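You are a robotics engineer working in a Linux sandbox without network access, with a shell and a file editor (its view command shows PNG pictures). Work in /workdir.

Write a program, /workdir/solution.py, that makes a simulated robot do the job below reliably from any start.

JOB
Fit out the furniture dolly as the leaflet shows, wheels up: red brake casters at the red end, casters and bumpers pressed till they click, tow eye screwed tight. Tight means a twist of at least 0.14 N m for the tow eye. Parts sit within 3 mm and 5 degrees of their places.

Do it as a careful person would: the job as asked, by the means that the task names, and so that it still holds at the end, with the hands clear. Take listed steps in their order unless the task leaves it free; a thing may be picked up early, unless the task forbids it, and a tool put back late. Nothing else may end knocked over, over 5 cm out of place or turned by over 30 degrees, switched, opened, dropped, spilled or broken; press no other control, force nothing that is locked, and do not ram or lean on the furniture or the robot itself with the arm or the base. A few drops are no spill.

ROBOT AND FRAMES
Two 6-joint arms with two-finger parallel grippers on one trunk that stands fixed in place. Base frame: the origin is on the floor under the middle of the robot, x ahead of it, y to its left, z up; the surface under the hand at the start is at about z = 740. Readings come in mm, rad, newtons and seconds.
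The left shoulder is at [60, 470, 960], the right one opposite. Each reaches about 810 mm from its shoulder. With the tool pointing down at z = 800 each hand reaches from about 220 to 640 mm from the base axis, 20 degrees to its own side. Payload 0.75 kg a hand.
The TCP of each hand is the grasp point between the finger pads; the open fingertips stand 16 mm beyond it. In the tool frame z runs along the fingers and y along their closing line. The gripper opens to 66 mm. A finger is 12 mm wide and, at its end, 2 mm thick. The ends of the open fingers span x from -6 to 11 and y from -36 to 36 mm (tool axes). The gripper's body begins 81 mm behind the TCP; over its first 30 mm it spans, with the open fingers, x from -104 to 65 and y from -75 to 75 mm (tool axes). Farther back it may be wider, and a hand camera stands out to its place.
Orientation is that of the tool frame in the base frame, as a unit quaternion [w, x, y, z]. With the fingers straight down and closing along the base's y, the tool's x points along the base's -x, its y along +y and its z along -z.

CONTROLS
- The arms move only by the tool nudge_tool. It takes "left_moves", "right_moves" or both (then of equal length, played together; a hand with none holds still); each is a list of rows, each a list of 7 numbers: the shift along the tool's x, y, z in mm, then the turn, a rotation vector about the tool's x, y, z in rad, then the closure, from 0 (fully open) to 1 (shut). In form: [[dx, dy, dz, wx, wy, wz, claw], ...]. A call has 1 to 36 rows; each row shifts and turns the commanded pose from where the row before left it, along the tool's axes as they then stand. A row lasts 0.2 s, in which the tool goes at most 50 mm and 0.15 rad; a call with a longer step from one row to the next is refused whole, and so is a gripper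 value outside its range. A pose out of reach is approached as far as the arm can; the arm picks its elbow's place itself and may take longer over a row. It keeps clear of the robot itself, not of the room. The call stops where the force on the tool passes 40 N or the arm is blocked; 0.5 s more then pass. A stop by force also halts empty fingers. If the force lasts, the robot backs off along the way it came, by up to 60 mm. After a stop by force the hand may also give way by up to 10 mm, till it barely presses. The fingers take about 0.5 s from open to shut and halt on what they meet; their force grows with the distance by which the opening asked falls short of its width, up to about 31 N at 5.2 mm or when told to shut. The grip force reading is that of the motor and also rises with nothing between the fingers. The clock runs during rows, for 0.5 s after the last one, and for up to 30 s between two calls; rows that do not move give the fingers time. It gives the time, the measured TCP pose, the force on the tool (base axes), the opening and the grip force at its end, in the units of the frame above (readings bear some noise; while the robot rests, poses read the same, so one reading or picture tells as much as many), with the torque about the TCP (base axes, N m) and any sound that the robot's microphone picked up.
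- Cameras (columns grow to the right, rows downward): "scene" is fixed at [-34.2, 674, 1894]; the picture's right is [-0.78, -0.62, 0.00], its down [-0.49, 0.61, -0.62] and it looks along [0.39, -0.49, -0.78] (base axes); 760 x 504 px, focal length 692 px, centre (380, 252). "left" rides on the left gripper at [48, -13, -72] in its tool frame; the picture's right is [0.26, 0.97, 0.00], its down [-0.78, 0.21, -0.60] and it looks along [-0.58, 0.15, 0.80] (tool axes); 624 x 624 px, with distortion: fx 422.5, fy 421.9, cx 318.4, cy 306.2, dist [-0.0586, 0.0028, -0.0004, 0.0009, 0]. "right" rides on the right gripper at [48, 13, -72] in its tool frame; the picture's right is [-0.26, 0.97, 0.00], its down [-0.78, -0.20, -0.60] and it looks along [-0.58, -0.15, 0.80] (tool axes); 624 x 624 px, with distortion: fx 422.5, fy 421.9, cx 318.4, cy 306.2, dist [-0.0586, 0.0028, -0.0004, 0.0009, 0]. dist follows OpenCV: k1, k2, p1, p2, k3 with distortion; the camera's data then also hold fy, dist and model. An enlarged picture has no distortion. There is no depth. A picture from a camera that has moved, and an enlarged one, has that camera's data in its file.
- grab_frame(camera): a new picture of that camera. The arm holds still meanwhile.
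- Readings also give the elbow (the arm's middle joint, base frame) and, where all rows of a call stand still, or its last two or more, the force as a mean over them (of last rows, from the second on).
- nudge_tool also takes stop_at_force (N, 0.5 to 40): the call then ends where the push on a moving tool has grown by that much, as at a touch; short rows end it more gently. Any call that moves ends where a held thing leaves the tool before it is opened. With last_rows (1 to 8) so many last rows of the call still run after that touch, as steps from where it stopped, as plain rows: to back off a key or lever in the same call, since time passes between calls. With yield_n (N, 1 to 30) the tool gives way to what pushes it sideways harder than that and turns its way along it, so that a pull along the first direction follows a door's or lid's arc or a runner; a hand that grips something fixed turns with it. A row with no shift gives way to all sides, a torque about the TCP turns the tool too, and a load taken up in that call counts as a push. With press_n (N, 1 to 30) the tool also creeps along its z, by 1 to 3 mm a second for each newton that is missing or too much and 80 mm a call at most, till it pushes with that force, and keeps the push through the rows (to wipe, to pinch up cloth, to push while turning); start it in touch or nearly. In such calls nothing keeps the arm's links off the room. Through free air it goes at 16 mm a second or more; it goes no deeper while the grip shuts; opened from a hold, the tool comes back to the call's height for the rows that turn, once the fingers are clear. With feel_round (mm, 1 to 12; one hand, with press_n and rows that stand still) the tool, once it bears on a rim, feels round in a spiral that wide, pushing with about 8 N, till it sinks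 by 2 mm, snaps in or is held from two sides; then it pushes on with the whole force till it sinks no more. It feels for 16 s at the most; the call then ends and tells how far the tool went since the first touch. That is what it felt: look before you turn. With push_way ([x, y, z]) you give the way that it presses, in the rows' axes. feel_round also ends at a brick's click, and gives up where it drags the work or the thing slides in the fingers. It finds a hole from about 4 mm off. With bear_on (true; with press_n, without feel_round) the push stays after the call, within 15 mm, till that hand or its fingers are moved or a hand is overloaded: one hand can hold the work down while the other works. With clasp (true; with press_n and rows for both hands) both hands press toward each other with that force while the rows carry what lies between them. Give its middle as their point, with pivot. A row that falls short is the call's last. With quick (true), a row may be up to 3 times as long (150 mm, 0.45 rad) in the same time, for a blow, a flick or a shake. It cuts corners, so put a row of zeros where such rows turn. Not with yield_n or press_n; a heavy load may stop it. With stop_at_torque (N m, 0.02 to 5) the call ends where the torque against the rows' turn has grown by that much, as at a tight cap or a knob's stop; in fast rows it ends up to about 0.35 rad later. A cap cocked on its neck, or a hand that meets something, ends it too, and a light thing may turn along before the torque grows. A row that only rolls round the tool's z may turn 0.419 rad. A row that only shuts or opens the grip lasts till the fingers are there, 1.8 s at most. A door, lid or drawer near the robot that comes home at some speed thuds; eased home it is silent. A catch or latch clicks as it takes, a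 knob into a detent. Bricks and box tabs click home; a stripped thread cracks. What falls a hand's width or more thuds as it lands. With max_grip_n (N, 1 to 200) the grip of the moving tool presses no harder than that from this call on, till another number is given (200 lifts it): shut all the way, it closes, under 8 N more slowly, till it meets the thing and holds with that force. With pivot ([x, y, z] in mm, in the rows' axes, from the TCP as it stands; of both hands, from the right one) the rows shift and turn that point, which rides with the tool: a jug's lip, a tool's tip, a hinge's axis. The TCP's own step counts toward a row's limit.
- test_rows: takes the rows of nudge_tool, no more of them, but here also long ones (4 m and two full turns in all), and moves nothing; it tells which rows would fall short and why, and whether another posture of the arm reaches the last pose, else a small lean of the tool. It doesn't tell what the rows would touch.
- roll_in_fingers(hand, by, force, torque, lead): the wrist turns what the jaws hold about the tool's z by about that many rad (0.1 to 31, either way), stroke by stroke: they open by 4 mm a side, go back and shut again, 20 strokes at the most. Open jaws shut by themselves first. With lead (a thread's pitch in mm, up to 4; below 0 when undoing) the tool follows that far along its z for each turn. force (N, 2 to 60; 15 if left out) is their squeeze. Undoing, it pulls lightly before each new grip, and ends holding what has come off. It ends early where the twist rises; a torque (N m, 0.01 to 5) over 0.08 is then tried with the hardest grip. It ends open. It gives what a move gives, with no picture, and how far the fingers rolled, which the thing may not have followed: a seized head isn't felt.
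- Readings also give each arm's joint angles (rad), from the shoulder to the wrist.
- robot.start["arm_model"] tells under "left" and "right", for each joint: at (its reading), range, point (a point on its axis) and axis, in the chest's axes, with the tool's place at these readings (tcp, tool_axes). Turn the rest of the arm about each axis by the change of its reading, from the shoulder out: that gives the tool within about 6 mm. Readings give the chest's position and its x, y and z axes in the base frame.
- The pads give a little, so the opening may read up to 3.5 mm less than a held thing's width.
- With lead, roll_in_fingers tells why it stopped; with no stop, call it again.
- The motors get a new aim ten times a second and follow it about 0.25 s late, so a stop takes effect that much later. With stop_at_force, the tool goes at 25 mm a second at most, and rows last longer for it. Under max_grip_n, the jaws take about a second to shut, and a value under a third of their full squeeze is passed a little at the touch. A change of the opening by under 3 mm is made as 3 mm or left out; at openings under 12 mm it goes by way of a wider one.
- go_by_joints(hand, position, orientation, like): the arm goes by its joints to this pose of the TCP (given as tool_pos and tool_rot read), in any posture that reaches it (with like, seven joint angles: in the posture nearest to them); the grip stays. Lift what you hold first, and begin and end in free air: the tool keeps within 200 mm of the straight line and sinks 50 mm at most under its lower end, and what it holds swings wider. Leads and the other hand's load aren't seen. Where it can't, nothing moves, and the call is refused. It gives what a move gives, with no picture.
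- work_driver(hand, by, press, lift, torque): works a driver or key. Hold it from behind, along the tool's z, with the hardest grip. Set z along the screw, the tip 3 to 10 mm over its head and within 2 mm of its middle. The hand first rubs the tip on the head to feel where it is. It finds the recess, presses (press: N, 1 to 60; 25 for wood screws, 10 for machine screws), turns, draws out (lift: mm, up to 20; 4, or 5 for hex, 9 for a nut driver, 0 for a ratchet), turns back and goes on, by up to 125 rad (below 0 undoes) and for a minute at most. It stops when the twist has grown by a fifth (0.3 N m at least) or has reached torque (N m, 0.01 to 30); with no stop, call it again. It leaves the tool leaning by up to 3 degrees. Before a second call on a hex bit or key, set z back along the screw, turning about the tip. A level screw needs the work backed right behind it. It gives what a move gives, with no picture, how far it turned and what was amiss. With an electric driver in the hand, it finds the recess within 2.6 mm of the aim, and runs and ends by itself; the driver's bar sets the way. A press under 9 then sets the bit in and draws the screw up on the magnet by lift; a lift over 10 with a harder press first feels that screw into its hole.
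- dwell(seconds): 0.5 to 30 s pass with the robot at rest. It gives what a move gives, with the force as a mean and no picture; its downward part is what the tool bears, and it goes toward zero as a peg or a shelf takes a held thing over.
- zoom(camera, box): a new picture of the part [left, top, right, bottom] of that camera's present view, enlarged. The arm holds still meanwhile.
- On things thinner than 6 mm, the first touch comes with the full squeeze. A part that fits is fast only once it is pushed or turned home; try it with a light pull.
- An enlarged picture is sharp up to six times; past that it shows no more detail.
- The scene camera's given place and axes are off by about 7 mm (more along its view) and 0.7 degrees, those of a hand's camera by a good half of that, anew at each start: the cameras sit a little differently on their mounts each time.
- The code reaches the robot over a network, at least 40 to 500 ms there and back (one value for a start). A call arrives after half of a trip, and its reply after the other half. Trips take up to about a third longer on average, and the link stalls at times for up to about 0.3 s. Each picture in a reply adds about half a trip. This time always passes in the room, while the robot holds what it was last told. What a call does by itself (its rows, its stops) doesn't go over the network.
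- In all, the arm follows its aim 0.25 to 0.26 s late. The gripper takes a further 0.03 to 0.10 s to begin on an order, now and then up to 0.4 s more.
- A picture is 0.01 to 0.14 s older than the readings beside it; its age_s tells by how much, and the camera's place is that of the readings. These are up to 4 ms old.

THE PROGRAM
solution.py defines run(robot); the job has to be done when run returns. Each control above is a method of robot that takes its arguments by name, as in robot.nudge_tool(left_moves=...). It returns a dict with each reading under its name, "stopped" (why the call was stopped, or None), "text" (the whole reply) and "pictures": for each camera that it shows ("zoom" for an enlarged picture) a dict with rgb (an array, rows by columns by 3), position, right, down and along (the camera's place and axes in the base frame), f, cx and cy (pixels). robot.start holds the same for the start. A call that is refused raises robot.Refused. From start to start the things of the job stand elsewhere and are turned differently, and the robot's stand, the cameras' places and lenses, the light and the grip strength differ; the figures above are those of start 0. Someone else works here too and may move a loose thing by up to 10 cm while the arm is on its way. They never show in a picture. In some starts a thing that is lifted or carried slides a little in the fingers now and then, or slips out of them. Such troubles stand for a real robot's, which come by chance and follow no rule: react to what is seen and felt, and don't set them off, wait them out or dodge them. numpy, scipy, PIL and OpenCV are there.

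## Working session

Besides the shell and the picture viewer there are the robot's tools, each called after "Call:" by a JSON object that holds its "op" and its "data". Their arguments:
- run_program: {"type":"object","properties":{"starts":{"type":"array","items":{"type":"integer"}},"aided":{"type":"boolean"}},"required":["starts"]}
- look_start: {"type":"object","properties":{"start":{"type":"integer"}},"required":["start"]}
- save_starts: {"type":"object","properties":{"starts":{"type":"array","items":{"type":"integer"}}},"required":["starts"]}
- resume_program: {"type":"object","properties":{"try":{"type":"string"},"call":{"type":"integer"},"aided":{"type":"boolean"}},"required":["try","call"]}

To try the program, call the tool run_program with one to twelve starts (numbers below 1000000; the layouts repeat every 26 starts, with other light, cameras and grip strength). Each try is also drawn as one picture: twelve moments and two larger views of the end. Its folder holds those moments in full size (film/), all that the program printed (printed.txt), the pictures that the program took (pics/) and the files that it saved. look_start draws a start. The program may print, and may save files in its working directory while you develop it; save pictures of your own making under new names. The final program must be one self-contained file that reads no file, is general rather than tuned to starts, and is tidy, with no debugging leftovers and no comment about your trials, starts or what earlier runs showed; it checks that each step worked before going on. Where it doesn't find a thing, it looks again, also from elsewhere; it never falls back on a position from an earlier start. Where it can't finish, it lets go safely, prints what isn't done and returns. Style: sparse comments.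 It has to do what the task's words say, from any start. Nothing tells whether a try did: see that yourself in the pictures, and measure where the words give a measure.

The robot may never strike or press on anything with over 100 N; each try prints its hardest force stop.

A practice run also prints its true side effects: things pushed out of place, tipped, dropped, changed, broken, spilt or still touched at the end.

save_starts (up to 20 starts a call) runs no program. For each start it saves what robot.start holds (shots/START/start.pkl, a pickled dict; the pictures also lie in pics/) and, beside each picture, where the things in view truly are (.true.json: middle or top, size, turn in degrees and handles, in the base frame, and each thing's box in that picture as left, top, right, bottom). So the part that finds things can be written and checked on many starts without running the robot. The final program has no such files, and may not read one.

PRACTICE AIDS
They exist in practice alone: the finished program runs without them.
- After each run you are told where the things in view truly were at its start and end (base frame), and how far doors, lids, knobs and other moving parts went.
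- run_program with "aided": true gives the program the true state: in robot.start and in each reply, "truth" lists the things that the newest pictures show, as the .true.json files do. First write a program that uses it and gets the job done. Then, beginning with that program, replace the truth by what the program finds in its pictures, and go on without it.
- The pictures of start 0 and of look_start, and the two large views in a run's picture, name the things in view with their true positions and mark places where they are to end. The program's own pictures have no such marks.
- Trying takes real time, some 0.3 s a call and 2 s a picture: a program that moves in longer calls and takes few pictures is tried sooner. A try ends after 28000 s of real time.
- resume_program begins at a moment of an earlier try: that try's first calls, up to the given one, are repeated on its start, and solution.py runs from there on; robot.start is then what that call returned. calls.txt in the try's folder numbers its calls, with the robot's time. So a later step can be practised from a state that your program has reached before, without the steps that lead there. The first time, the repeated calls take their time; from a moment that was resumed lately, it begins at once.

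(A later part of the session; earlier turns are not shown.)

```bash
cd /workdir && cat src/d_arm.py src/e_body.py
```

```text
# ---------------------------------------------------------------- one arm

JOINTS = [0, 1, 3, 4, 5, 6]
OPENING = 66.0
STIFFNESS = vec(70, 220, 250, 50, 60, 10)           # N m per rad
LAG_RISING = vec(-3, -15, -9, -3, -6, -4) / 1000    # reading less aim, of a joint that has just moved that way
LAG_FALLING = vec(3, 28, 7, 4, 5, 5) / 1000
SLACK = vec(1, 2, 2, 2, 2, 4) / 1000                # smaller moves of a joint are not tried


class Arm:
    """Kinematics and readings of one arm. Poses are true ones, by the calibration, unless called read."""

    def __init__(self, name, start):
        model, self.name = start["arm_model"][name], name
        self.limits = np.array(model["range"])[JOINTS]
        self.points = np.array(model["point"])[JOINTS] + start["chest position"]
        self.axes, self.rest = unit(np.array(model["axis"])[JOINTS]), np.array(model["at"])[JOINTS]
        self.end = Pose(np.add(model["tcp"], start["chest position"]), Rotation.from_matrix(np.array(model["tool_axes"]).T).as_matrix())
        self.points, self.axes, self.end = self.chain(np.zeros(6))
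        self.rest = np.zeros(6)
        self.shoulder = self.points[1]
        self.signs = np.sign(self.axes[:, 1] + self.axes[:, 2])
        upper = self.points[2] - self.shoulder
        self.upper, self.crook = norm(upper), math.atan2(upper[0], upper[2])
        self.fore, self.hand = norm(self.points[4] - self.points[2]), norm(self.end.p - self.points[4])
        self.errors = np.zeros(15)   # joint offsets, shift of the stand, shift and turn of the camera
        self.claw = 0.0
        self.read(start)
        self.aim, self.push = self.q - (LAG_RISING + LAG_FALLING) / 2, np.zeros(6)
        self.given_mount = self.read_pose.inv() @ Picture(start["pictures"][name]).given

    def chain(self, q):
        moved, points, axes = Pose(), [], []
        for point, axis, angle in zip(self.points, self.axes, q - self.rest):
            points.append(moved @ point)
            axes.append(moved.R @ axis)
            moved = moved @ Pose().turned(turn(axis * angle), point)
        return np.array(points), np.array(axes), moved @ self.end

    def forward(self, q):
        return self.chain(q)[2]

    def jacobian(self, q, point=None):
        points, axes, tool = self.chain(q)
        return np.vstack([np.cross(axes, (tool.p if point is None else point) - points).T, axes.T])

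    def tool_at(self, q, errors=None):
        errors = self.errors if errors is None else errors
        return self.forward(q + errors[:6]).moved(errors[6:9])

    def mount(self, errors=None):
        errors = self.errors if errors is None else errors
        return self.given_mount @ Pose(errors[9:12], turn(errors[12:]))

    @property
    def tool(self):
        return self.tool_at(self.q)

    def stretch(self, pose):
        """Distance from the shoulder to the wrist with the tool at this pose."""
        return norm(pose @ vec(0, 0, -self.hand) - self.shoulder - self.errors[6:9])

    def solve(self, pose, near=None, strict=True):
        """Joint readings for a pose, elbow up. Out of reach: None, or unless strict the nearest that it gets."""
        wrist = pose @ vec(0, 0, -self.hand) - self.shoulder - self.errors[6:9]
        span = min(norm(wrist), self.upper + self.fore - 1.5)
        azimuth, dip = heading(wrist), math.atan2(math.hypot(*wrist[:2]), wrist[2])
        bend = math.acos(np.clip((span ** 2 - self.upper ** 2 - self.fore ** 2) / (2 * self.upper * self.fore), -1, 1))
        lean = dip - math.atan2(self.fore * math.sin(bend), self.upper + self.fore * math.cos(bend))
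        rest = (turn(EZ * azimuth) @ turn(EY * (lean + bend))).T @ pose.R
        roll, pitch = heading(rest[:, 2]), math.acos(np.clip(rest[2, 2], -1, 1))
        spin = math.atan2(rest[2, 1], -rest[2, 0])
        options = [vec(azimuth, lean - self.crook, bend + self.crook, wrap(roll + flip), pitch * (-1 if flip else 1),
                       wrap(spin + flip)) * self.signs - self.errors[:6] for flip in (0, math.pi)]
        if near is None:
            q = min(options, key=lambda q: abs(q[3]))
        else:
            q = min((near + wrap(q - near) for q in options), key=lambda q: np.abs(q - near)[3:].sum())
        inside = np.all(np.abs(q - self.limits.mean(1)) < np.ptp(self.limits, axis=1) / 2 - 0.06)
        return q if not strict or (inside and norm(wrist) <= span) else None

    def read(self, reply):
        w, x, y, z = reply[self.name + "_tool_rot"]
        self.q = np.array(reply[self.name + "_joint angles"])[JOINTS]
        self.settle_on(Pose(reply[self.name + "_tool_pos"], Rotation.from_quat([x, y, z, w]).as_matrix()))
        self.opening = reply[self.name + "_grip_width"]
        self.force = np.array(reply.get(self.name + "_mean force", reply[self.name + "_contact_force"]))
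        self.torque = np.array(reply[self.name + "_torque"])

    def settle_on(self, read_pose):
        """Sharpen the rounded joint readings with a reading of the tool's pose."""
        weights = vec(1, 1, 1, 200, 200, 200)
        J = self.jacobian(self.q) * weights[:, None]
        miss = gap(read_pose, self.forward(self.q)) * weights
        self.q = self.q + np.linalg.solve(J.T @ J + 400 * np.eye(6), J.T @ miss)
        self.read_pose = read_pose

    def line(self, q_from, q_to):
        """Joint readings along a straight line of the TCP, a row apart."""
        a, b = self.tool_at(q_from), self.tool_at(q_to)
        sweep = np.abs(q_to - q_from)
        steps = math.ceil(max(norm(b.p - a.p) / 28, norm(rotvec(b.R @ a.R.T)) / 0.13, sweep.max() / 0.16, 1))
        path = []
        for share in np.arange(1, steps) / steps:
            blend = q_from + share * (q_to - q_from)
            path.append(self.solve(Pose(a.p + share * (b.p - a.p), self.tool_at(blend).R), blend, strict=False))
        return path + [q_to]

    def rows(self, path, force=None, point=None):
        """Rows that lead the soft joints along a path of readings and then push with a force at a point."""
        aims, at = [self.aim + self.push], self.q
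        self.run = np.zeros(6)
        self.push = np.zeros(6) if force is None else self.jacobian(self.q, point)[:3].T @ force / 1000 / STIFFNESS
        for q in path:
            step = np.where(np.abs(q - at) > SLACK, q - at, 0)
            self.aim = np.where(step != 0, q - np.where(step > 0, LAG_RISING, LAG_FALLING), self.aim)
            self.run = step + self.run * (self.run * step >= 0)
            at = at + step
            aims.append(self.aim + self.push)
        poses, rows = [self.forward(q) for q in aims], []
        for a, b in zip(poses, poses[1:]):
            parts = math.ceil(max(norm(b.p - a.p) / 48, norm(rotvec(a.R.T @ b.R)) / 0.145, 1))
            for k in range(parts):
                step = a.toward(b, k / parts).inv() @ a.toward(b, (k + 1) / parts)
                rows.append([*map(float, step.p), *map(float, rotvec(step.R)), float(self.claw)])
        return rows

    def rested_freely(self):
        """After a move through free air the readings tell where the aim lies."""
        lag = np.clip(self.q - self.aim, LAG_RISING, LAG_FALLING)
        edge = np.where(self.run > 0, LAG_RISING, LAG_FALLING)
        self.aim = self.q - np.where(np.abs(self.run) > 3 * SLACK, 0.6 * edge + 0.4 * lag, lag)

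    def still(self, count):
        return [[0.0] * 6 + [float(self.claw)]] * count


# ---------------------------------------------------------------- both arms, the cameras and their calibration

def downward(yaw, tilt=0.0):
    """Fingers down with the camera looking along `yaw`; a tilt swings the fingers that way too."""
    return turn(EZ * yaw) @ turn(-EY * tilt) @ np.diag([-1.0, 1.0, -1.0])


def outline_mask(picture, scene, margin):
    mask = np.zeros(picture.hidden.shape, np.uint8)
    for solids, pose in scene:
        for solid in solids:
            ends = picture.pose.inv() @ pose @ solid.ends
            seen = (ends[:, :1] + np.linspace(0, 1, 9)[:, None] * (ends[:, 1:] - ends[:, :1])).reshape(-1, 3)
            seen = seen[np.all(np.abs(seen[:, :2]) < 1.5 * seen[:, 2:], 1)]
            if len(seen) > 2:
                cv2.fillConvexPoly(mask, cv2.convexHull(np.rint(picture.pixels(seen)).astype(np.int32)), 1)
    return cv2.dilate(mask, np.ones((2 * margin + 1,) * 2, np.uint8)) > 0


def colour_cast(picture):
    """Gains that make the picture's plain grey surfaces grey."""
    rgb = picture.rgb[::4, ::4].reshape(-1, 3)
    rgb = rgb[(rgb.min(1) > 60) & (rgb.max(1) < 245)]
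    gains = np.ones(3)
    for width in (0.3, 0.15, 0.08):
        tint = rgb * gains / (rgb * gains).mean(1, keepdims=True)
        plain = np.ptp(tint, axis=1) < width
        if plain.sum() > 300:
            gains /= np.median(tint[plain], 0)
    return gains.astype(np.float32)


class Body:
    ARM_DOUBT = np.r_[vec(0.8, 1, 1.2, 2.5, 2.5, 2.5) * DEG, [6] * 3, 3, 3, 4.5, [0.3 * DEG] * 3]
    SCENE_DOUBT = np.r_[5, 5, 9, [0.5 * DEG] * 3]
    FRAME_DOUBT = vec(60, 60, 15 * DEG)
    SLOTS = {"left": slice(0, 15), "right": slice(15, 30), "scene": slice(30, 36), "frame": slice(36, 39)}

    def __init__(self, robot):
        self.robot = robot
        self.arms = {name: Arm(name, robot.start) for name in HANDS}
        self.state = np.zeros(39)
        self.cov = np.diag(np.r_[self.ARM_DOUBT, self.ARM_DOUBT, self.SCENE_DOUBT, self.FRAME_DOUBT] ** 2)
        for name, arm in self.arms.items():
            arm.errors = self.state[self.SLOTS[name]]
        self.gains = {name: colour_cast(Picture(data)) for name, data in robot.start["pictures"].items()}
        self.heard = []

    @property
    def frame(self):
        return flat(*self.state[self.SLOTS["frame"]])

    def reset_frame(self, pose, shift, spin):
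        slot = self.SLOTS["frame"]
        self.state[slot] = (*pose.p[:2], pose.yaw)
        self.cov[slot], self.cov[:, slot] = 0, 0
        self.cov[slot, slot] = np.diag(vec(shift, shift, spin * DEG) ** 2)

    def call(self, control, **arguments):
        reply = getattr(self.robot, control)(**arguments)
        if "left_tool_pos" in reply:
            for arm in self.arms.values():
                arm.read(reply)
        return reply

    def play(self, arm, rows, **options):
        for first in range(0, len(rows), 36):
            reply = self.call("nudge_tool", **{arm.name + "_moves": rows[first:first + 36]}, **options)
            if reply["stopped"]:
                arm.aim, arm.push, arm.run = arm.q.copy(), np.zeros(6), np.zeros(6)
                break
        return reply

    def follow(self, arm, targets, claw=None, free=True, **options):
        """Straight lines through poses or joint readings."""
        path = [arm.q]
        for target in targets:
            q = arm.solve(target, path[-1], strict=False) if isinstance(target, Pose) else target
            path += arm.line(path[-1], q)
        arm.claw = arm.claw if claw is None else claw
        reply = self.play(arm, arm.rows(path[1:]) + arm.still(1), **options)
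        if free:
            arm.rested_freely()
        return reply

    def trim(self, arm, pose, point=(0, 0, 12), sideways=0.8, upright=1.5, tries=4):
        """Work off what is left between the tool and a pose nearby, as seen at a point that rides with the tool."""
        for attempt in range(tries + 1):
            at = arm.tool @ point
            miss = np.r_[pose @ point - at, gap(pose, arm.tool)[3:]]
            if norm(miss[:2]) < sideways and abs(miss[2]) < upright and norm(miss[3:]) < 1.2 * DEG:
                return True
            if attempt < tries:
                weights = vec(1, 1, 0.8 / upright, 35, 35, 35)
                J = arm.jacobian(arm.q, at) * weights[:, None]
                options = []
                for used in ([0, 1, 2, 3, 4, 5], [0, 2, 3, 4, 5], [0, 3, 4, 5], [3, 4, 5]):
                    step = np.zeros(6)
                    step[used] = np.linalg.solve(J[:, used].T @ J[:, used] + 30 * np.eye(len(used)), J[:, used].T @ (miss * weights))
                    options.append((norm(J @ step - miss * weights) ** 2 + 0.35 * len(used), step))
                self.play(arm, arm.rows([arm.q + min(options, key=lambda option: option[0])[1]]) + arm.still(1))
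                arm.rested_freely()
        return False

    def grip(self, arm, claw, **options):
        arm.claw = claw
        return self.play(arm, arm.still(3), **options)

    def camera_pose(self, picture, state):
        errors = state[self.SLOTS[picture.camera]]
        if picture.camera == "scene":
            return picture.given @ Pose(errors[:3], turn(errors[3:]))
        arm = self.arms[picture.camera]
        return arm.tool_at(picture.q, errors) @ arm.mount(errors)

    def develop(self, camera, data):
        picture = Picture(data)
        picture.camera = camera
        picture.rgb *= self.gains[camera]
        if camera != "scene":
            arm = self.arms[camera]
            arm.settle_on(picture.given @ arm.given_mount.inv())
            picture.q, picture.opening = arm.q, arm.opening
        self.aim(picture)
        return picture

    def aim(self, picture):
        """Give a picture its camera's pose by the present calibration."""
        picture.pose = self.camera_pose(picture, self.state)
        if picture.camera != "scene":
            picture.tool = picture.pose @ self.arms[picture.camera].mount().inv()
            hand = finger_shapes(picture.opening) + carriage_shapes(picture.opening)
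            picture.hidden = outline_mask(picture, [(hand, picture.tool)], 4)

    def photo(self, camera, box=None):
        if box is None:
            return self.develop(camera, self.call("grab_frame", camera=camera)["pictures"][camera])
        return self.develop(camera, self.call("zoom", camera=camera, box=[int(v) for v in box])["pictures"]["zoom"])

    def learn(self, picture, fit, placed, noise):
        """Kalman update from a fit of something whose pose follows from the state."""
        def miss(state):
            return gap(picture.pose @ self.camera_pose(picture, state).inv() @ placed(state), fit.pose)

        information = np.linalg.solve(np.eye(6) + fit.information @ noise, fit.information)
        before, state = self.state.copy(), self.state.copy()
        for _ in range(2):
            left = miss(state)
            H = np.stack([(miss(state + 1e-5 * e) - left) / 1e-5 for e in np.eye(len(state))], 1)
            gain = self.cov @ H.T @ np.linalg.solve(np.eye(6) + information @ H @ self.cov @ H.T, information)
            innovation = H @ (state - before) - left
            state = before + gain @ innovation
        surprise = innovation @ np.linalg.solve(np.eye(6) + information @ H @ self.cov @ H.T, information) @ innovation
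        return state, self.cov - gain @ H @ self.cov, surprise

    def accept(self, state, cov):
        self.state[:], self.cov = state, (cov + cov.T) / 2

    def calibrate_mount(self, picture):
        """Find how the camera sits on its mount from the open fingers that it sees."""
        arm, slot = self.arms[picture.camera], self.SLOTS[picture.camera]
        picture.hidden = ~outline_mask(picture, [([box((-45, 45), (-75, 75), (-14, 36), "finger")], picture.tool)], 0)
        picture.hidden[440:] = True
        cov = about(spread(4, 0.3), picture.tool.p - picture.pose.p)
        fit = locate(picture, finger_shapes(picture.opening), [picture.tool], cov, 56)
        if fit.score > 0.4:
            self.accept(*self.learn(picture, fit, lambda state: arm.tool_at(picture.q, state[slot]), spread(0.3, 1.0))[:2])
        self.aim(picture)
        return fit
```

```bash
cd /workdir && cat exp/spy.py exp/e3.py tools/mk.sh tools/dev.py tools/log.py tools/mont.py tools/lay.py
```

```text
import pickle, time as _time
np.set_printoptions(precision=1, suppress=True, linewidth=220)
class Spy:
    def __init__(s, robot):
        s.robot, s.start, s.Refused, s.n, s.log = robot, robot.start, robot.Refused, 0, []
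        s.note('start', {}, robot.start)
    def note(s, name, kw, r):
        d = {k: v for k, v in r.items() if k != 'pictures'}
        d['pics'] = {k: {a: b for a, b in v.items() if a != 'rgb'} for k, v in r.get('pictures', {}).items()}
        with open('log.pkl', 'ab') as f: pickle.dump((name, kw, d), f)
        s.last = r
        if 'truth' in r: s.truth = r['truth']
    def __getattr__(s, name):
        def f(**kw):
            r = getattr(s.robot, name)(**kw); s.n += 1; s.note(name, kw, r)
            return r
        return f
def extra(r):
    return ' | '.join(l for l in r['text'].split('\n') if not l.startswith(('t:', 'left_', 'right_', 'chest', 'left joints', 'right joints')))
def thing(robot, name, near=None):
    T = [t for t in robot.start['truth'] if t['name'] == name]
    return min(T, key=lambda t: norm(np.subtract(t['centre'][:2], near))) if near is not None else T[0]
def see_frame(b, h, radius=60, learn=True, tag=''):
    p = b.photo(h); F = b.frame
    cov = about(spread(10, 4), F.p - p.pose.p)
    fit = locate(p, SHAPES['frame'], [F.turned(turn(p.pose.R[:, 2] * a * DEG), p.pose.p) for a in ((-3, 0, 3) if radius > 30 else (0,))], cov, radius, tries=3)
    fit = refine(p, SHAPES['frame'], fit.pose, cov, prior=F)
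    st, cv, su = b.learn(p, fit, lambda s: flat(*s[36:]), about(spread(0.5, 0.15), F.p - p.tool.p))
    g = gap(F @ fit.pose.inv() @ p.tool, p.tool)
    print(tag, h, 'frame fit %.2f %d surprise %.1f' % (fit.score, fit.count, su), 'tool err', g[:3], np.round(g[3:] / DEG, 2).tolist())
    if learn and fit.score > .4: b.accept(st, cv)
    return p, fit
def setup(robot, hands=HANDS):
    b = Body(robot); t = thing(robot, 'dolly frame')
    b.reset_frame(flat(*t['centre'][:2], t['yaw'] * DEG), 1, .5)
    for h in HANDS:
        f = b.calibrate_mount(b.develop(h, robot.start['pictures'][h])); print(h, 'mount', f.score, f.count, b.arms[h].errors[9:12])
    for h, s in zip(HANDS, (1, -1)): b.follow(b.arms[h], [Pose((330, 400 * s, 980), downward(0))])
    for h, s in zip(HANDS, (1, -1)):
        if h not in hands: continue
        a = b.arms[h]
        for p, yaw, t in [((380, 120, 930), -20, 0), ((500, 130, 900), -130, 0), ((370, 0, 900), 50, 12)]:
            P = Pose(np.multiply(p, (1, s, 1)), downward(yaw * s * DEG, t * DEG))
            r = b.follow(a, [a.solve(P)]); print('   miss', gap(a.tool, P)[:3], gap(a.tool, P)[3:] / DEG); see_frame(b, h)
        print(h, a.errors[:6] / DEG, a.errors[6:12], a.errors[12:] / DEG)
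        b.follow(a, [a.solve(Pose((330, 400 * s, 980), downward(0)))])
    return b
def tp(t):
    """pose of an upright thing from truth"""
    dz = {'caster bushing': 9, 'end bumper': -13, 'tow eye': -14.5, 'plain caster': -10, 'brake caster': -10, 'bushing block': -17, 'caster block': -17, 'dolly frame': -20}[t['name']]
    P = flat(*t['centre'][:2], t['yaw'] * DEG, t['centre'][2] + dz)
    return P @ Pose(({'brake caster': -12, 'plain caster': -2.5}.get(t['name'], 0), 0, 0))
def tell(robot, *names):
    print('   TRUTH', [(t['name'], t['centre'], t.get('yaw'), t.get('tilt')) for t in robot.truth if any(n in t['name'] for n in names)])
def d6(g): return '%s %s' % (g[:3], g[3:] / DEG)
def keep(p, items, name, others=()):
    img = np.clip(p.rgb, 0, 255).astype(np.uint8).copy()
    for solids, pose in items:
        for x, y in np.rint(Edges(p, solids, pose, others, 5.0).pixels).astype(int): img[max(y, 0):y + 2, max(x, 0):x + 2] = (0, 255, 0)
    cv2.imwrite(name + '.jpg', img[..., ::-1])
def fingers(p): return (finger_shapes(p.opening), p.tool)
def see(b, h, kind, guess, others=(), radius=40):
    p = b.photo(h); f = locate(p, SHAPES[kind], [guess], spread((6, 6, 1.5), .7, 8), radius, others)
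    keep(p, [(SHAPES[kind], f.pose)], 'v%03d' % b.robot.n, others)
    print('see', kind, '%.2f %d' % (f.score, f.count), d6(gap(f.pose, guess))); return f.pose
def see_held(b, h, kind, held, frame=False, p=None):
    p = p or b.photo(h); P = p.tool @ held
    cov = about(spread((2, .4, 2), (1, 4, 1.5), axes=p.tool.R), P.p - p.tool @ vec(3, 0, 10))
    f = locate(p, SHAPES[kind], [P], cov, 20, backdrop=None)
    new = p.tool.inv() @ f.pose; items = [(SHAPES[kind], f.pose)]
    print('held', kind, '%.2f %d' % (f.score, f.count), d6(gap(new, held)), 'opening', p.opening)
    if frame:
        F = b.frame; cov = about(spread(4, 1), F.p - p.pose.p)
        fit = locate(p, SHAPES['frame'], [F], cov, 20, items)
        st, cv, su = b.learn(p, fit, lambda s: flat(*s[36:]), about(spread(0.5, 0.15), F.p - p.tool.p))
        g = gap(F @ fit.pose.inv() @ p.tool, p.tool); print('  frame %.2f %d su %.1f' % (fit.score, fit.count, su), 'tool err', d6(g))
        items.append((SHAPES['frame'], fit.pose)); b.seen = F @ fit.pose.inv() @ f.pose
        if fit.score > .4: b.accept(st, cv)
    keep(p, items, 'v%03d' % b.robot.n)
    return new
def pick(b, h, kind, P, grasp, others=(), wide=0):
    a = b.arms[h]; T = P @ grasp
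    b.follow(a, [Pose(a.tool.p * (1, 1, 0) + EZ * max(a.tool.p[2], 900), a.tool.R), a.solve(Pose(T.p * (1, 1, 0) + EZ * 900, T.R)), T.moved(-T.R[:, 2] * 55)], 0)
    P2 = see(b, h, kind, P, others); P = Pose(P2.p, P.R) if kind == 'bushing' else P2; T = P @ grasp
    b.follow(a, [T.moved(-T.R[:, 2] * 20), T], wide); n = b.robot.n; b.trim(a, T, sideways=1.2); print('trim', b.robot.n - n, d6(gap(a.tool, T)))
    held = a.tool.inv() @ P; r = b.grip(a, 1); print('grip', a.opening, r[h + '_grip_force'], extra(r))
    held.p[1] = 0
    b.follow(a, [T.moved(EZ * 45)]); return see_held(b, h, kind, held)
def creep(b, a, held, goal, forces, step=3., floor=-2):
    up = goal.R[:, 2]; k = 0; last = None
    for it in range(40):
        part = a.tool @ held; height = (goal.inv() @ part.p)[2]
        if last is not None and last - height < .6: k += 1
        if k >= len(forces): break
        last = height
        want = goal.moved(up * max(height - (step if k == 0 else 1), floor)) @ held.inv()
        r = b.play(a, a.rows([a.solve(want, a.q, strict=False)], -up * forces[k], part.p) + a.still(3))
        print('   creep f', forces[k], d6(gap(a.tool @ held, goal)), 'F', a.force, a.opening, extra(r)[:200])
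        if r['stopped']: break
def put(b, h, kind, held, goal, tip, forces):
    a = b.arms[h]; T = goal @ held.inv()
    b.follow(a, [Pose(a.tool.p * (1, 1, 0) + EZ * 900, a.tool.R), a.solve(Pose(T.p * (1, 1, 0) + EZ * 900, T.R)), T.moved(EZ * (tip + 12))])
    F0 = b.frame; held = see_held(b, h, kind, held, True); goal = b.frame @ F0.inv() @ goal
    T = (goal @ held.inv()).moved(EZ * (tip + 3)); pt = held @ vec(0, 0, -tip)
    b.follow(a, [T]); n = b.robot.n; b.trim(a, T, pt); print('trim', b.robot.n - n, d6(gap(a.tool @ held, goal)))
    held = see_held(b, h, kind, held, True); print('  seen', d6(gap(b.seen, goal)))
    creep(b, a, held, goal, forces)
    held = see_held(b, h, kind, held, True); print('  seen', d6(gap(b.seen, goal)))
    b.play(a, a.rows([a.q]) + a.still(2)); r = b.grip(a, max(0, 1 - (a.opening + 16) / 66)); print('open', extra(r))
    b.follow(a, [a.tool.moved(-a.tool.R[:, 2] * 45)]); see(b, h, kind, goal, [(SHAPES['frame'], b.frame)], 15)
def grasp(z, yaw=0, tilt=0, x=0, depth=11):
    R = downward(yaw, tilt); return Pose(vec(x, 0, z) - R @ vec(3, 0, depth), R)
def roll(b, a, angle, dz=0., **kw):
    n = math.ceil(abs(angle) / .3); rows = [[0., 0., dz / n, 0., 0., angle / n, float(a.claw)]] * n
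    P = a.forward(a.aim) @ Pose((0, 0, dz), turn(EZ * angle)); a.aim = a.solve(P.moved(a.errors[6:9]), a.aim + a.errors[:6] * 0, strict=False) + a.errors[:6]
    return b.play(a, rows + a.still(2), **kw)
def eye(robot):
    b = setup(robot, ['left']); a = b.arms['left']
    P = tp(thing(robot, 'tow eye')); blk = tp(thing(robot, 'bushing block')); print(P.p)
    held = pick(b, 'left', 'eye', P, grasp(8.5, 0, 0, -3), [(SHAPES['bushing block'], blk)], .5); tell(robot, 'eye'); print('held', held.p, rotvec(held.R @ downward(0)) / DEG)
    goal = Pose(b.frame @ INSERT)
    for yaw in range(0, 360, 10):
        G = goal @ Pose(R=turn(EZ * yaw * DEG)); q = a.solve(G @ held.inv())
        if q is not None and -2.9 < q[5] * a.signs[5] < -2.6: break
    goal = G; T = goal @ held.inv(); print('yaw', yaw, q)
    b.follow(a, [a.tool.moved(EZ * 40), a.solve(T.moved(EZ * 90)), T.moved(EZ * 25)])
    F0 = b.frame; held = see_held(b, 'left', 'eye', held, True); goal = b.frame @ F0.inv() @ goal
    T = (goal @ held.inv()).moved(EZ * 13); pt = held @ vec(0, 0, -11)
    b.follow(a, [T]); n = b.robot.n; b.trim(a, T, pt, .5, tries=6); print('trim', b.robot.n - n, d6(gap(a.tool @ held, goal)))
    see_held(b, 'left', 'eye', held, True); print('  seen', d6(gap(b.seen, goal))); tell(robot, 'eye', 'frame')
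    creep(b, a, held, goal, [0, 2], 2.); see_held(b, 'left', 'eye', held, True); tell(robot, 'eye')
    def say(tag, r): print(tag, 'pos', (a.tool @ held).p - goal.p, 'q5 %.2f' % a.q[5], 'F', a.force, 'T', a.torque.round(2).tolist(), a.opening, extra(r)[:150])
    for k in range(5): say('first', roll(b, a, 1.1, .2))
    b.photo('left'); tell(robot, 'eye')
    for k in range(22):
        b.play(a, a.rows([a.q]) + a.still(1)); b.grip(a, .2); roll(b, a, -math.pi); b.photo('left'); tell(robot, 'eye'); r = b.grip(a, 1); say('regrip', r)
        r = roll(b, a, math.pi, .6, stop_at_torque=.16); say('stroke', r)
        if r['stopped']: break
    for k in range(3):
        r = roll(b, a, .02); say('more', r)
    b.grip(a, .2); b.follow(a, [a.tool.moved(EZ * 50)]); b.photo('left'); tell(robot, 'eye', 'frame')
def drag(robot):
    b = setup(robot, ['left']); a = b.arms['left']; F = b.frame; print('frame', F.p, F.yaw / DEG)
    opts = [(a.stretch(T), k, T) for k, T in enumerate(F @ Pose((x, y, 0)) @ grasp(RAIL_TOP - 8, yaw) for x in (-50, 0, 50) for y in (-82.5, 82.5) for yaw in (0, math.pi)) if T.R[0, 0] < .3]
    T = min(opts)[2]; g = F.inv() @ T; print('stretch', min(opts)[0])
    b.follow(a, [a.solve(T.moved(EZ * 80)), T.moved(EZ * 25)], 0); see_frame(b, 'left', 30); b.trim(a, T.moved(EZ * 25)); b.follow(a, [T]); b.trim(a, T, sideways=1.5); b.grip(a, 1); print('open', a.opening)
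    for dx, dy, dyaw in ((-40, 0, 0), (-80, 0, 0), (-80, 0, 20), (-80, 20, 40)):
        G = flat(F.p[0] + dx, F.p[1] + dy, F.yaw + dyaw * DEG); r = b.follow(a, [G @ g], free=False); print('drag', G.p, G.yaw / DEG, d6(gap(a.tool, G @ g)), a.force, a.torque, a.opening, extra(r))
        b.photo('left'); tell(robot, 'frame')
    b.grip(a, 0); b.follow(a, [a.tool.moved(EZ * 60)]); b.photo('left'); tell(robot, 'frame')
    r = b.arms['right']; b.follow(a, [a.solve(Pose((330, 60, 950), downward(-90 * DEG, 80 * DEG)))])
    b.follow(r, [r.solve(Pose((330, -130, 1000), downward(90 * DEG, 40 * DEG)))]); b.photo('right')
    for k in range(3):
        roll(b, a, math.pi / 2 * (1, -2, -.9)[k]); b.photo('right'); x, y = b.photo('scene').project(a.tool @ vec(0, 0, -80)); b.photo('scene', (x - 90, y - 70, x + 90, y + 70))
def run(robot):
    robot = Spy(robot)
    (eye if abs(thing(robot, 'dolly frame')['centre'][0] - 458) < 2 else drag)(robot)
#!/bin/bash
cd /workdir; cat src/[a-x]_*.py exp/spy.py "$@" > solution.py; python3 -m py_compile solution.py
import glob,json,pickle,sys,time,os
from PIL import Image
for _f in sorted(glob.glob('/workdir/src/[a-z]_*.py')): exec(compile(open(_f).read(),_f,'exec'))
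np.set_printoptions(precision=2,suppress=True,linewidth=220)
def pdata(path):
    path=path.replace('.png',''); j=json.load(open(path+'.json')); j['rgb']=np.array(Image.open(path+'.png').convert('RGB')); return j
def load(path): return Picture(pdata(path))
def draw(pic,items,scale=1,img=None,others=()):
    img=cv2.resize(np.clip(pic.rgb,0,255).astype(np.uint8),None,fx=scale,fy=scale,interpolation=cv2.INTER_CUBIC) if img is None else img
    for it in items:
        solids,pose=it[:2]; col=it[2] if len(it)>2 else (0,255,0)
        e=Edges(pic,solids,pose,others,3.0)
        for p,l in zip(e.pixels,e.loose):
            x,y=np.rint((p+.5)*scale-.5).astype(int)
            img[max(y,0):y+2,max(x,0):x+2]=(0,200,255) if l else col
    return img
def sheet(ims,cols,scale=1,path='/tmp/a.png'):
    ims=[cv2.resize(i,None,fx=scale,fy=scale,interpolation=cv2.INTER_AREA) for i in ims]
    h=max(i.shape[0] for i in ims);w=max(i.shape[1] for i in ims)
    W=np.zeros((h*(-(-len(ims)//cols)),w*cols,3),np.uint8)
    for k,i in enumerate(ims): W[k//cols*h:k//cols*h+i.shape[0],k%cols*w:k%cols*w+i.shape[1]]=i
    Image.fromarray(W).save(path)
def qR(q): return Rotation.from_quat([q[1],q[2],q[3],q[0]]).as_matrix()
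def truth(s):
    T={}
    for c in('scene','left','right'):
        for t in json.load(open(f'/workdir/shots/{s}/pics/000_{c}.true.json'))['things']: T[(t['name'],tuple(t['centre']))]=t
    return list(T.values())
def darkmask(p,k=21):
    p.hidden=cv2.dilate(cv2.morphologyEx(((p.rgb.max(2)<62)&(np.ptp(p.rgb,axis=2)<14)).astype(np.uint8),cv2.MORPH_OPEN,np.ones((k,k),np.uint8)),np.ones((9,9),np.uint8))>0
def merit(pic,solids,pose,others=(),backdrop='table'):
    e=Edges(pic,solids,pose,others,1.5,backdrop)
    if not len(e.points): return 0,0
    v=np.clip(e.response(pic,e.pixels[:,None],1.0)[:,0],0,2)
    return float(v@e.weight),float(e.weight@pic.shows(e.pixels))
def tune(shape,g,views,steps,rounds=2,cov=None):
    # views: list of [pic,pose,others]
    for r in range(rounds):
        for k,st in steps.items():
            vals=g[k]+st*np.arange(-4,5); sc=[]
            for v in vals:
                S=shape({**g,k:v}); m=np.array([merit(p,S,P,o) for p,P,o in views]).sum(0); sc.append(m[0]-0.5*m[1])
            sc=ndimage.gaussian_filter1d(np.array(sc),0.8,mode='nearest'); i=sc.argmax(); d=0
            if 0<i<8: d=.5*(sc[i+1]-sc[i-1])/(2*sc[i]-sc[i-1]-sc[i+1])
            g[k]=round(float(vals[i]+d*st),2)
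        S=shape(g)
        for v in views: v[1]=refine(v[0],S,v[1],spread(10,4) if cov is None else cov,v[2],reaches=(4,3,2.5)).pose
        print(g,flush=True)
    return g
exec(open('/workdir/tools/dev.py').read())
def readlog(run):
    L=[];f=open(f'/workdir/runs/{run}/log.pkl','rb')
    while True:
        try: L.append(pickle.load(f))
        except EOFError: return L
def start_of(run,L):
    s=dict(L[0][2]); s['pictures']={c:pdata(f'/workdir/runs/{run}/pics/000_{c}') for c in ('scene','left','right')}; return s
import sys
from PIL import Image, ImageDraw
# mont.py cols scale files...
cols=int(sys.argv[1]); sc=float(sys.argv[2]); ims=[Image.open(f).convert('RGB') for f in sys.argv[3:]]
ims=[i.resize((int(i.width*sc),int(i.height*sc)),Image.LANCZOS) for i in ims]
w=max(i.width for i in ims);h=max(i.height for i in ims)
W=Image.new('RGB',(w*cols,h*((len(ims)+cols-1)//cols)))
for k,i in enumerate(ims):
    ImageDraw.Draw(i).text((3,3),sys.argv[3+k].split('/')[-1],fill=(0,255,255)); W.paste(i,(k%cols*w,k//cols*h))
W.save('/tmp/a.png')
import json,sys,glob
for s in sys.argv[1:]:
    T={}
    for c in('scene','left','right'):
        for t in json.load(open(f'shots/{s}/pics/000_{c}.true.json'))['things']:
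            T[(t['name'],tuple(t.get('centre',t.get('top',[]))))]=t
    print('== start',s)
    print('; '.join(f"{t['name']} {[int(x) for x in t['centre']]} y{t.get('yaw',0):.0f}"+(f" TILT{t['tilt']}" if t.get('tilt') else '') for t in T.values() if 'wheel' not in t['name']))
```

```bash
cd /workdir && python3 tools/lay.py 0 1 2 3 4 5 6 7 8 9 10 11 12; cat shots/0/pics/000_scene.true.json | head -c 1500
```

```text
== start 0
dolly frame [535, 15, 760] y-1; caster bushing [692, 365, 759] y-130; caster bushing [398, 342, 759] y-112; caster bushing [391, 172, 759] y13; caster bushing [540, 183, 759] y-171; plain caster [455, -199, 784] y19; plain caster [512, -322, 756] y61 TILT93; brake caster [540, -170, 784] y19; brake caster [562, -236, 784] y19; end bumper [359, 268, 753] y-73; end bumper [348, -181, 753] y22; tow eye [579, 283, 789] y-88; bushing block [524, 282, 757] y-88; caster block [502, -220, 757] y-71
== start 1
dolly frame [481, 1, 760] y10; caster bushing [616, 180, 759] y-80; caster bushing [701, 321, 759] y19; caster bushing [358, 324, 759] y-5; caster bushing [366, 223, 759] y41; plain caster [487, -229, 784] y-17; plain caster [466, -296, 784] y-17; brake caster [572, -256, 784] y-17; brake caster [551, -323, 784] y-17; end bumper [304, 235, 753] y-4; end bumper [385, -223, 753] y170; tow eye [541, 286, 789] y-90; bushing block [486, 287, 757] y-90
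== start 2
dolly frame [422, 86, 760] y-177; caster bushing [437, 366, 759] y-158; caster bushing [648, 304, 759] y-112; caster bushing [649, 238, 759] y66; caster bushing [384, -74, 759] y34; plain caster [414, -226, 784] y6; plain caster [421, -296, 784] y6; brake caster [525, -120, 754] y28 TILT91; brake caster [546, -297, 755] y109 TILT91; end bumper [351, 333, 753] y40; end bumper [353, -138, 753] y-93; tow eye [545, 284, 789] y-90; caster block [455, -257, 757] y-84
== start 3
dolly frame [550, 127, 760] y-83; caster bushing [330, 296, 759] y49; caster bushing [333, 104, 759] y-39; caster bushing [627, 439, 764] y91 TILT5; caster bushing [410, 350, 759] y-2; plain caster [504, -146, 784] y-3; plain caster [500, -216, 784] y-3; brake caster [593, -151, 784] y-3; brake caster [590, -221, 784] y-3; end bumper [377, 440, 753] y-83; end bumper [367, -113, 753] y-95; tow eye [599, 375, 789] y-95; bushing block [545, 380, 757] y-95
== start 4
dolly frame [555, 27, 760] y86; caster bushing [360, 291, 759] y-104; caster bushing [367, 212, 759] y-158; caster bushing [308, 231, 759] y60; caster bushing [548, 368, 751] y0 TILT79; plain caster [536, -241, 784] y27; plain caster [568, -303, 784] y27; brake caster [616, -200, 784] y27; brake caster [648, -263, 784] y27; end bumper [377, 111, 753] y25; end bumper [361, -153, 753] y-92; tow eye [550, 279, 789] y-95; top hub [330, -710, 756] y90; bushing block [496, 284, 757] y-95; tension knob [330, -620, 752] y90; new brake [440, -710, 756] y90
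== start 5
dolly frame [510, -75, 760] y-90; caster bushing [619, 266, 759] y-1; caster bushing [669, -92, 759] y-169; caster bushing [423, 204, 759] y22; caster bushing [408, 145, 759] y-1; plain caster [572, -292, 784] y-13; plain caster [507, -371, 756] y-12 TILT93; brake caster [660, -312, 784] y-13; brake caster [618, -404, 779] y88 TILT3; end bumper [348, -11, 753] y-2; end bumper [418, -335, 753] y-165; tow eye [636, 162, 789] y-97; bushing block [581, 169, 757] y-97
== start 6
dolly frame [505, 60, 760] y-1; caster bushing [365, 240, 759] y111; caster bushing [574, 256, 759] y93; caster bushing [391, 391, 759] y154; caster bushing [483, 319, 764] y83 TILT6; plain caster [462, -142, 784] y23; plain caster [489, -207, 784] y23; brake caster [545, -108, 784] y23; brake caster [572, -172, 784] y23; end bumper [449, 235, 753] y10; end bumper [374, -162, 753] y-26; tow eye [595, 384, 789] y-90; bushing block [540, 385, 757] y-90
== start 7
dolly frame [530, 39, 760] y179; caster bushing [293, 388, 759] y-110; caster bushing [431, 225, 759] y-10; caster bushing [537, 228, 759] y63; caster bushing [296, 177, 759] y-143; plain caster [451, -139, 784] y4; plain caster [466, -240, 784] y41 TILT4; brake caster [644, -162, 754] y-41 TILT91; brake caster [544, -254, 755] y71 TILT92; end bumper [338, 267, 753] y-27; end bumper [367, -255, 753] y174; tow eye [558, 317, 789] y-92; bushing block [503, 319, 757] y-92; caster block [491, -171, 757] y-86
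== start 8
dolly frame [456, 91, 760] y-91; caster bushing [679, 243, 759] y44; caster bushing [637, 173, 759] y-37; caster bushing [424, 422, 759] y133; plain caster [575, -135, 784] y-19; plain caster [552, -201, 784] y-19; brake caster [659, -164, 784] y-19; brake caster [636, -230, 784] y-19; end bumper [338, 318, 753] y60; tow eye [554, 329, 789] y-92; top hub [330, -660, 756] y90; new brake [440, -660, 756] y90; tension knob [330, -570, 752] y90; narrow film roll [540, -660, 790] y90; bushing block [499, 331, 757] y-92; film dispenser stand [455, -525, 817] y-90
== start 9
dolly frame [542, 29, 760] y-11; caster bushing [681, 403, 759] y39; caster bushing [500, 246, 759] y62; caster bushing [679, 236, 759] y-13; caster bushing [366, 380, 759] y-26; plain caster [441, -190, 784] y4; plain caster [446, -260, 784] y4; brake caster [531, -184, 784] y4; brake caster [535, -254, 784] y4; end bumper [353, 296, 753] y124; end bumper [356, -174, 753] y1; tow eye [602, 331, 789] y-88; caster block [481, -223, 757] y-86
== start 10
dolly frame [534, -16, 760] y96; caster bushing [387, 260, 759] y99; caster bushing [330, 246, 759] y154; caster bushing [368, 67, 759] y-98; caster bushing [278, 231, 759] y0; plain caster [487, -244, 784] y5; plain caster [488, -378, 756] y-107 TILT93; brake caster [576, -236, 784] y5; brake caster [582, -306, 784] y5; end bumper [331, 159, 753] y180; end bumper [329, -251, 753] y-21; tow eye [586, 239, 789] y-99; caster block [527, -276, 757] y-85; bushing block [532, 249, 757] y-99
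== start 11
dolly frame [440, 101, 760] y-89; caster bushing [587, 273, 759] y166; caster bushing [360, 329, 759] y-71; caster bushing [448, 302, 759] y104; caster bushing [528, 304, 759] y-39; plain caster [443, -105, 784] y0; plain caster [348, -207, 756] y92 TILT93; brake caster [532, -105, 784] y0; brake caster [623, -245, 754] y-41 TILT91; end bumper [351, 419, 753] y17; end bumper [312, -144, 753] y-98; tow eye [541, 408, 789] y-89; caster block [480, -140, 757] y-90
== start 12
dolly frame [458, 9, 760] y-89; caster bushing [617, 281, 759] y86; caster bushing [304, 23, 759] y29; caster bushing [621, 172, 759] y42; caster bushing [331, 312, 759] y151; plain caster [456, -202, 784] y4; plain caster [371, -307, 756] y25 TILT93; brake caster [546, -196, 784] y4; brake caster [531, -322, 754] y82 TILT91; end bumper [309, 214, 753] y-92; end bumper [301, -229, 753] y-11; tow eye [526, 272, 789] y-80; bushing block [472, 263, 757] y-80
{"time_s": 0.0, "things": [{"name": "dolly frame", "centre": [535.0, 15.0, 760.0], "size": [320.0, 220.0, 41.0], "yaw": -1.0, "tilt": 0, "foot_top_z": [740.0, 781.0], "box": [263, 186, 452, 341]}, {"name": "caster bushing", "centre": [692.0, 365.0, 759.0], "size": [28.0, 27.0, 38.0], "yaw": -130.0, "tilt": 0, "foot_top_z": [740.0, 778.0], "box": [167, 320, 183, 340]}, {"name": "caster bushing", "centre": [398.0, 342.0, 759.0], "size": [28.0, 27.0, 38.0], "yaw": -112.0, "tilt": 0, "foot_top_z": [740.0, 778.0], "box": [290, 400, 307, 420]}, {"name": "caster bushing", "centre": [391.0, 172.0, 759.0], "size": [28.0, 27.0, 38.0], "yaw": 13.0, "tilt": 0, "foot_top_z": [740.0, 778.0], "box": [356, 336, 371, 356]}, {"name": "caster bushing", "centre": [540.0, 183.0, 759.0], "size": [28.0, 27.0, 38.0], "yaw": -171.0, "tilt": 0, "foot_top_z": [740.0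, 778.0], "box": [292, 299, 307, 319]}, {"name": "plain caster", "centre": [455.0, -199.0, 784.0], "size": [37.0, 32.0, 80.0], "yaw": 19.0, "tilt": 0, "foot_top_z": [744.0, 824.0], "box": [440, 197, 457, 216]}, {"name": "plain caster", "centre": [512.0, -322.0, 756.0], "size": [37.0, 32.0, 80.0], "yaw": 61.0, "tilt": 93, "foot_top_z": [737.0, 774.0], "box": [444, 160, 468, 183]}, {"name": "brake caster", "centre": [540.0, -170.0, 784.0], "size": [56.0, 32.0, 80.0], "yaw": 19.0, "tilt": 0, "foot_top_z": [744.0, 824.0]}, {"name": "brake caster", "centre": [562.0, -236.0, 784.0], "size": [56.0, 32.0, 80.0], "yaw": 19.0, "tilt": 0, "foot_top_z":
```

View /workdir/start0/pics/000_scene.png

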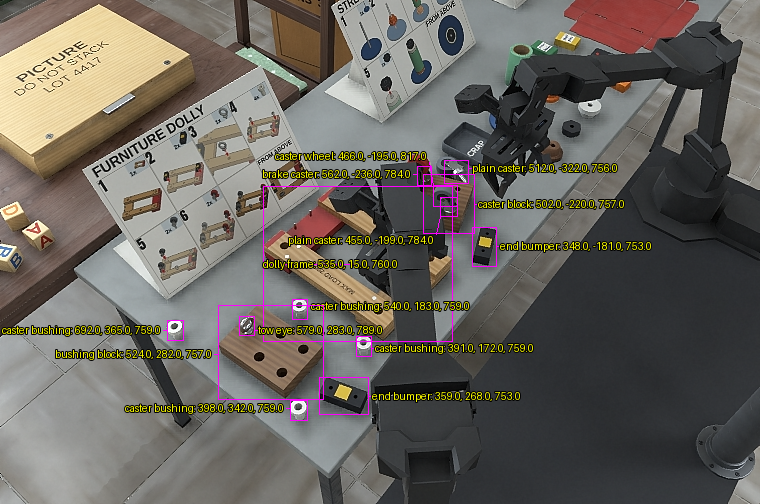

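```bash
cd /workdir && ls runs/007_start9/pics | tail -40; tail -20 runs/007_start9/calls.txt; cat runs/007_start9/printed.txt | cut -c1-250
```

```text
000_scene.json
000_scene.png
005_left.json
005_left.png
008_left.json
008_left.png
011_left.json
011_left.png
015_left.json
015_left.png
023_left.json
023_left.png
025_left.json
025_left.png
027_left.json
027_left.png
030_left.json
030_left.png
033_left.json
033_left.png
037_right.json
037_right.png
040_right.json
040_right.png
041_scene.json
041_scene.png
042_zoom.json
042_zoom.png
044_right.json
044_right.png
045_scene.json
045_scene.png
046_zoom.json
046_zoom.png
048_right.json
048_right.png
049_scene.json
049_scene.png
050_zoom.json
050_zoom.png
23 41.1 s nudge_tool
24 41.2 s grab_frame
25 42.6 s nudge_tool
26 44.0 s nudge_tool
27 44.1 s grab_frame
28 47.5 s nudge_tool
29 51.2 s nudge_tool
30 51.3 s grab_frame
31 53.6 s nudge_tool
32 53.8 s grab_frame
33 54.0 s grab_frame
34 54.2 s zoom
35 56.1 s nudge_tool
36 56.2 s grab_frame
37 56.5 s grab_frame
38 56.7 s zoom
39 57.6 s nudge_tool
40 57.7 s grab_frame
41 58.0 s grab_frame
42 58.2 s zoom
left mount 0.6862901515464503 157.43496076475571 [0.8 0.6 1.1]
right mount 0.9442396117836176 203.0115165334778 [-4.5 -1.9  2.5]
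   miss [ 2.9  1.7 -1.2] [1.1 0.3 0.4]
 left frame fit 0.98 763 surprise 1.7 tool err [  4.2   1.9 -10.4] [1.38, -0.06, -1.9]
   miss [-1.5 -1.8 -3.4] [-0.1  0.6 -0.2]
 left frame fit 0.99 668 surprise 41.7 tool err [-6.4 -0.7  1.9] [-0.11, 0.55, -0.02]
   miss [ 0.9 -0.3 -2.8] [ 0.5 -0.4  0.1]
 left frame fit 0.96 485 surprise 51.5 tool err [6.3 2.5 0.9] [-0.06, -0.2, -0.41]
left [ 0.  -0.6 -0.3 -1.   2.2 -1.7] [  3.9  -2.5 -16.6   0.3   1.2   2.4] [-0.3 -0.2 -0.1]
frame [541.9  29.1 740. ] -11.054651493208016
stretch 568.8666399749985
 left frame fit 0.96 577 surprise 4.7 tool err [ 0.4 -1.   0.8] [-0.04, 0.23, 0.2]
open 54.7
drag [501.9  29.1 740. ] -11.054651493208016 [ 7.6  5.8 -3.3] [-0.  -0.5  2.5] [ 17.9 -10.9   0. ] [0.4 0.1 0.4] 54.7 
   TRUTH [('dolly frame', [520.0, 37.0, 760.0], -8.0, 0)]
drag [461.9  29.1 740. ] -11.054651493208016 [ 6.1  8.4 -5.7] [0.2 0.2 3.3] [15.1 -8.5 -1.2] [0.1 0.  0.5] 55.1 
   TRUTH [('dolly frame', [484.0, 41.0, 760.0], -6.0, 0)]
drag [461.9  29.1 740. ] 8.945348506791984 [ 0.6  2.8 -7.3] [ 0.8  0.2 -1. ] [ 9.3 -9.2 -3. ] [ 0.  -0.1 -0.4] 55.8 
   TRUTH [('dolly frame', [465.0, 29.0, 761.0], 4.0, 0)]
drag [461.9  49.1 740. ] 28.945348506791984 [-2.1 -0.5 -6.5] [ 0.7 -0.  -3.5] [  7.1 -12.3  -3.3] [-0.1 -0.1 -0.8] 58.3 
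   TRUTH [('dolly frame', [454.0, 33.0, 761.0], 14.0, 0)]
   TRUTH [('dolly frame', [454.0, 33.0, 760.0], 14.0, 0)]
```

```bash
cd /workdir/runs/007_start9/pics && python3 /workdir/tools/mont.py 4 0.72 037_right.png 040_right.png 044_right.png 048_right.png 042_zoom.png 046_zoom.png 050_zoom.png 000_left.png
```

```text
(no output)
```

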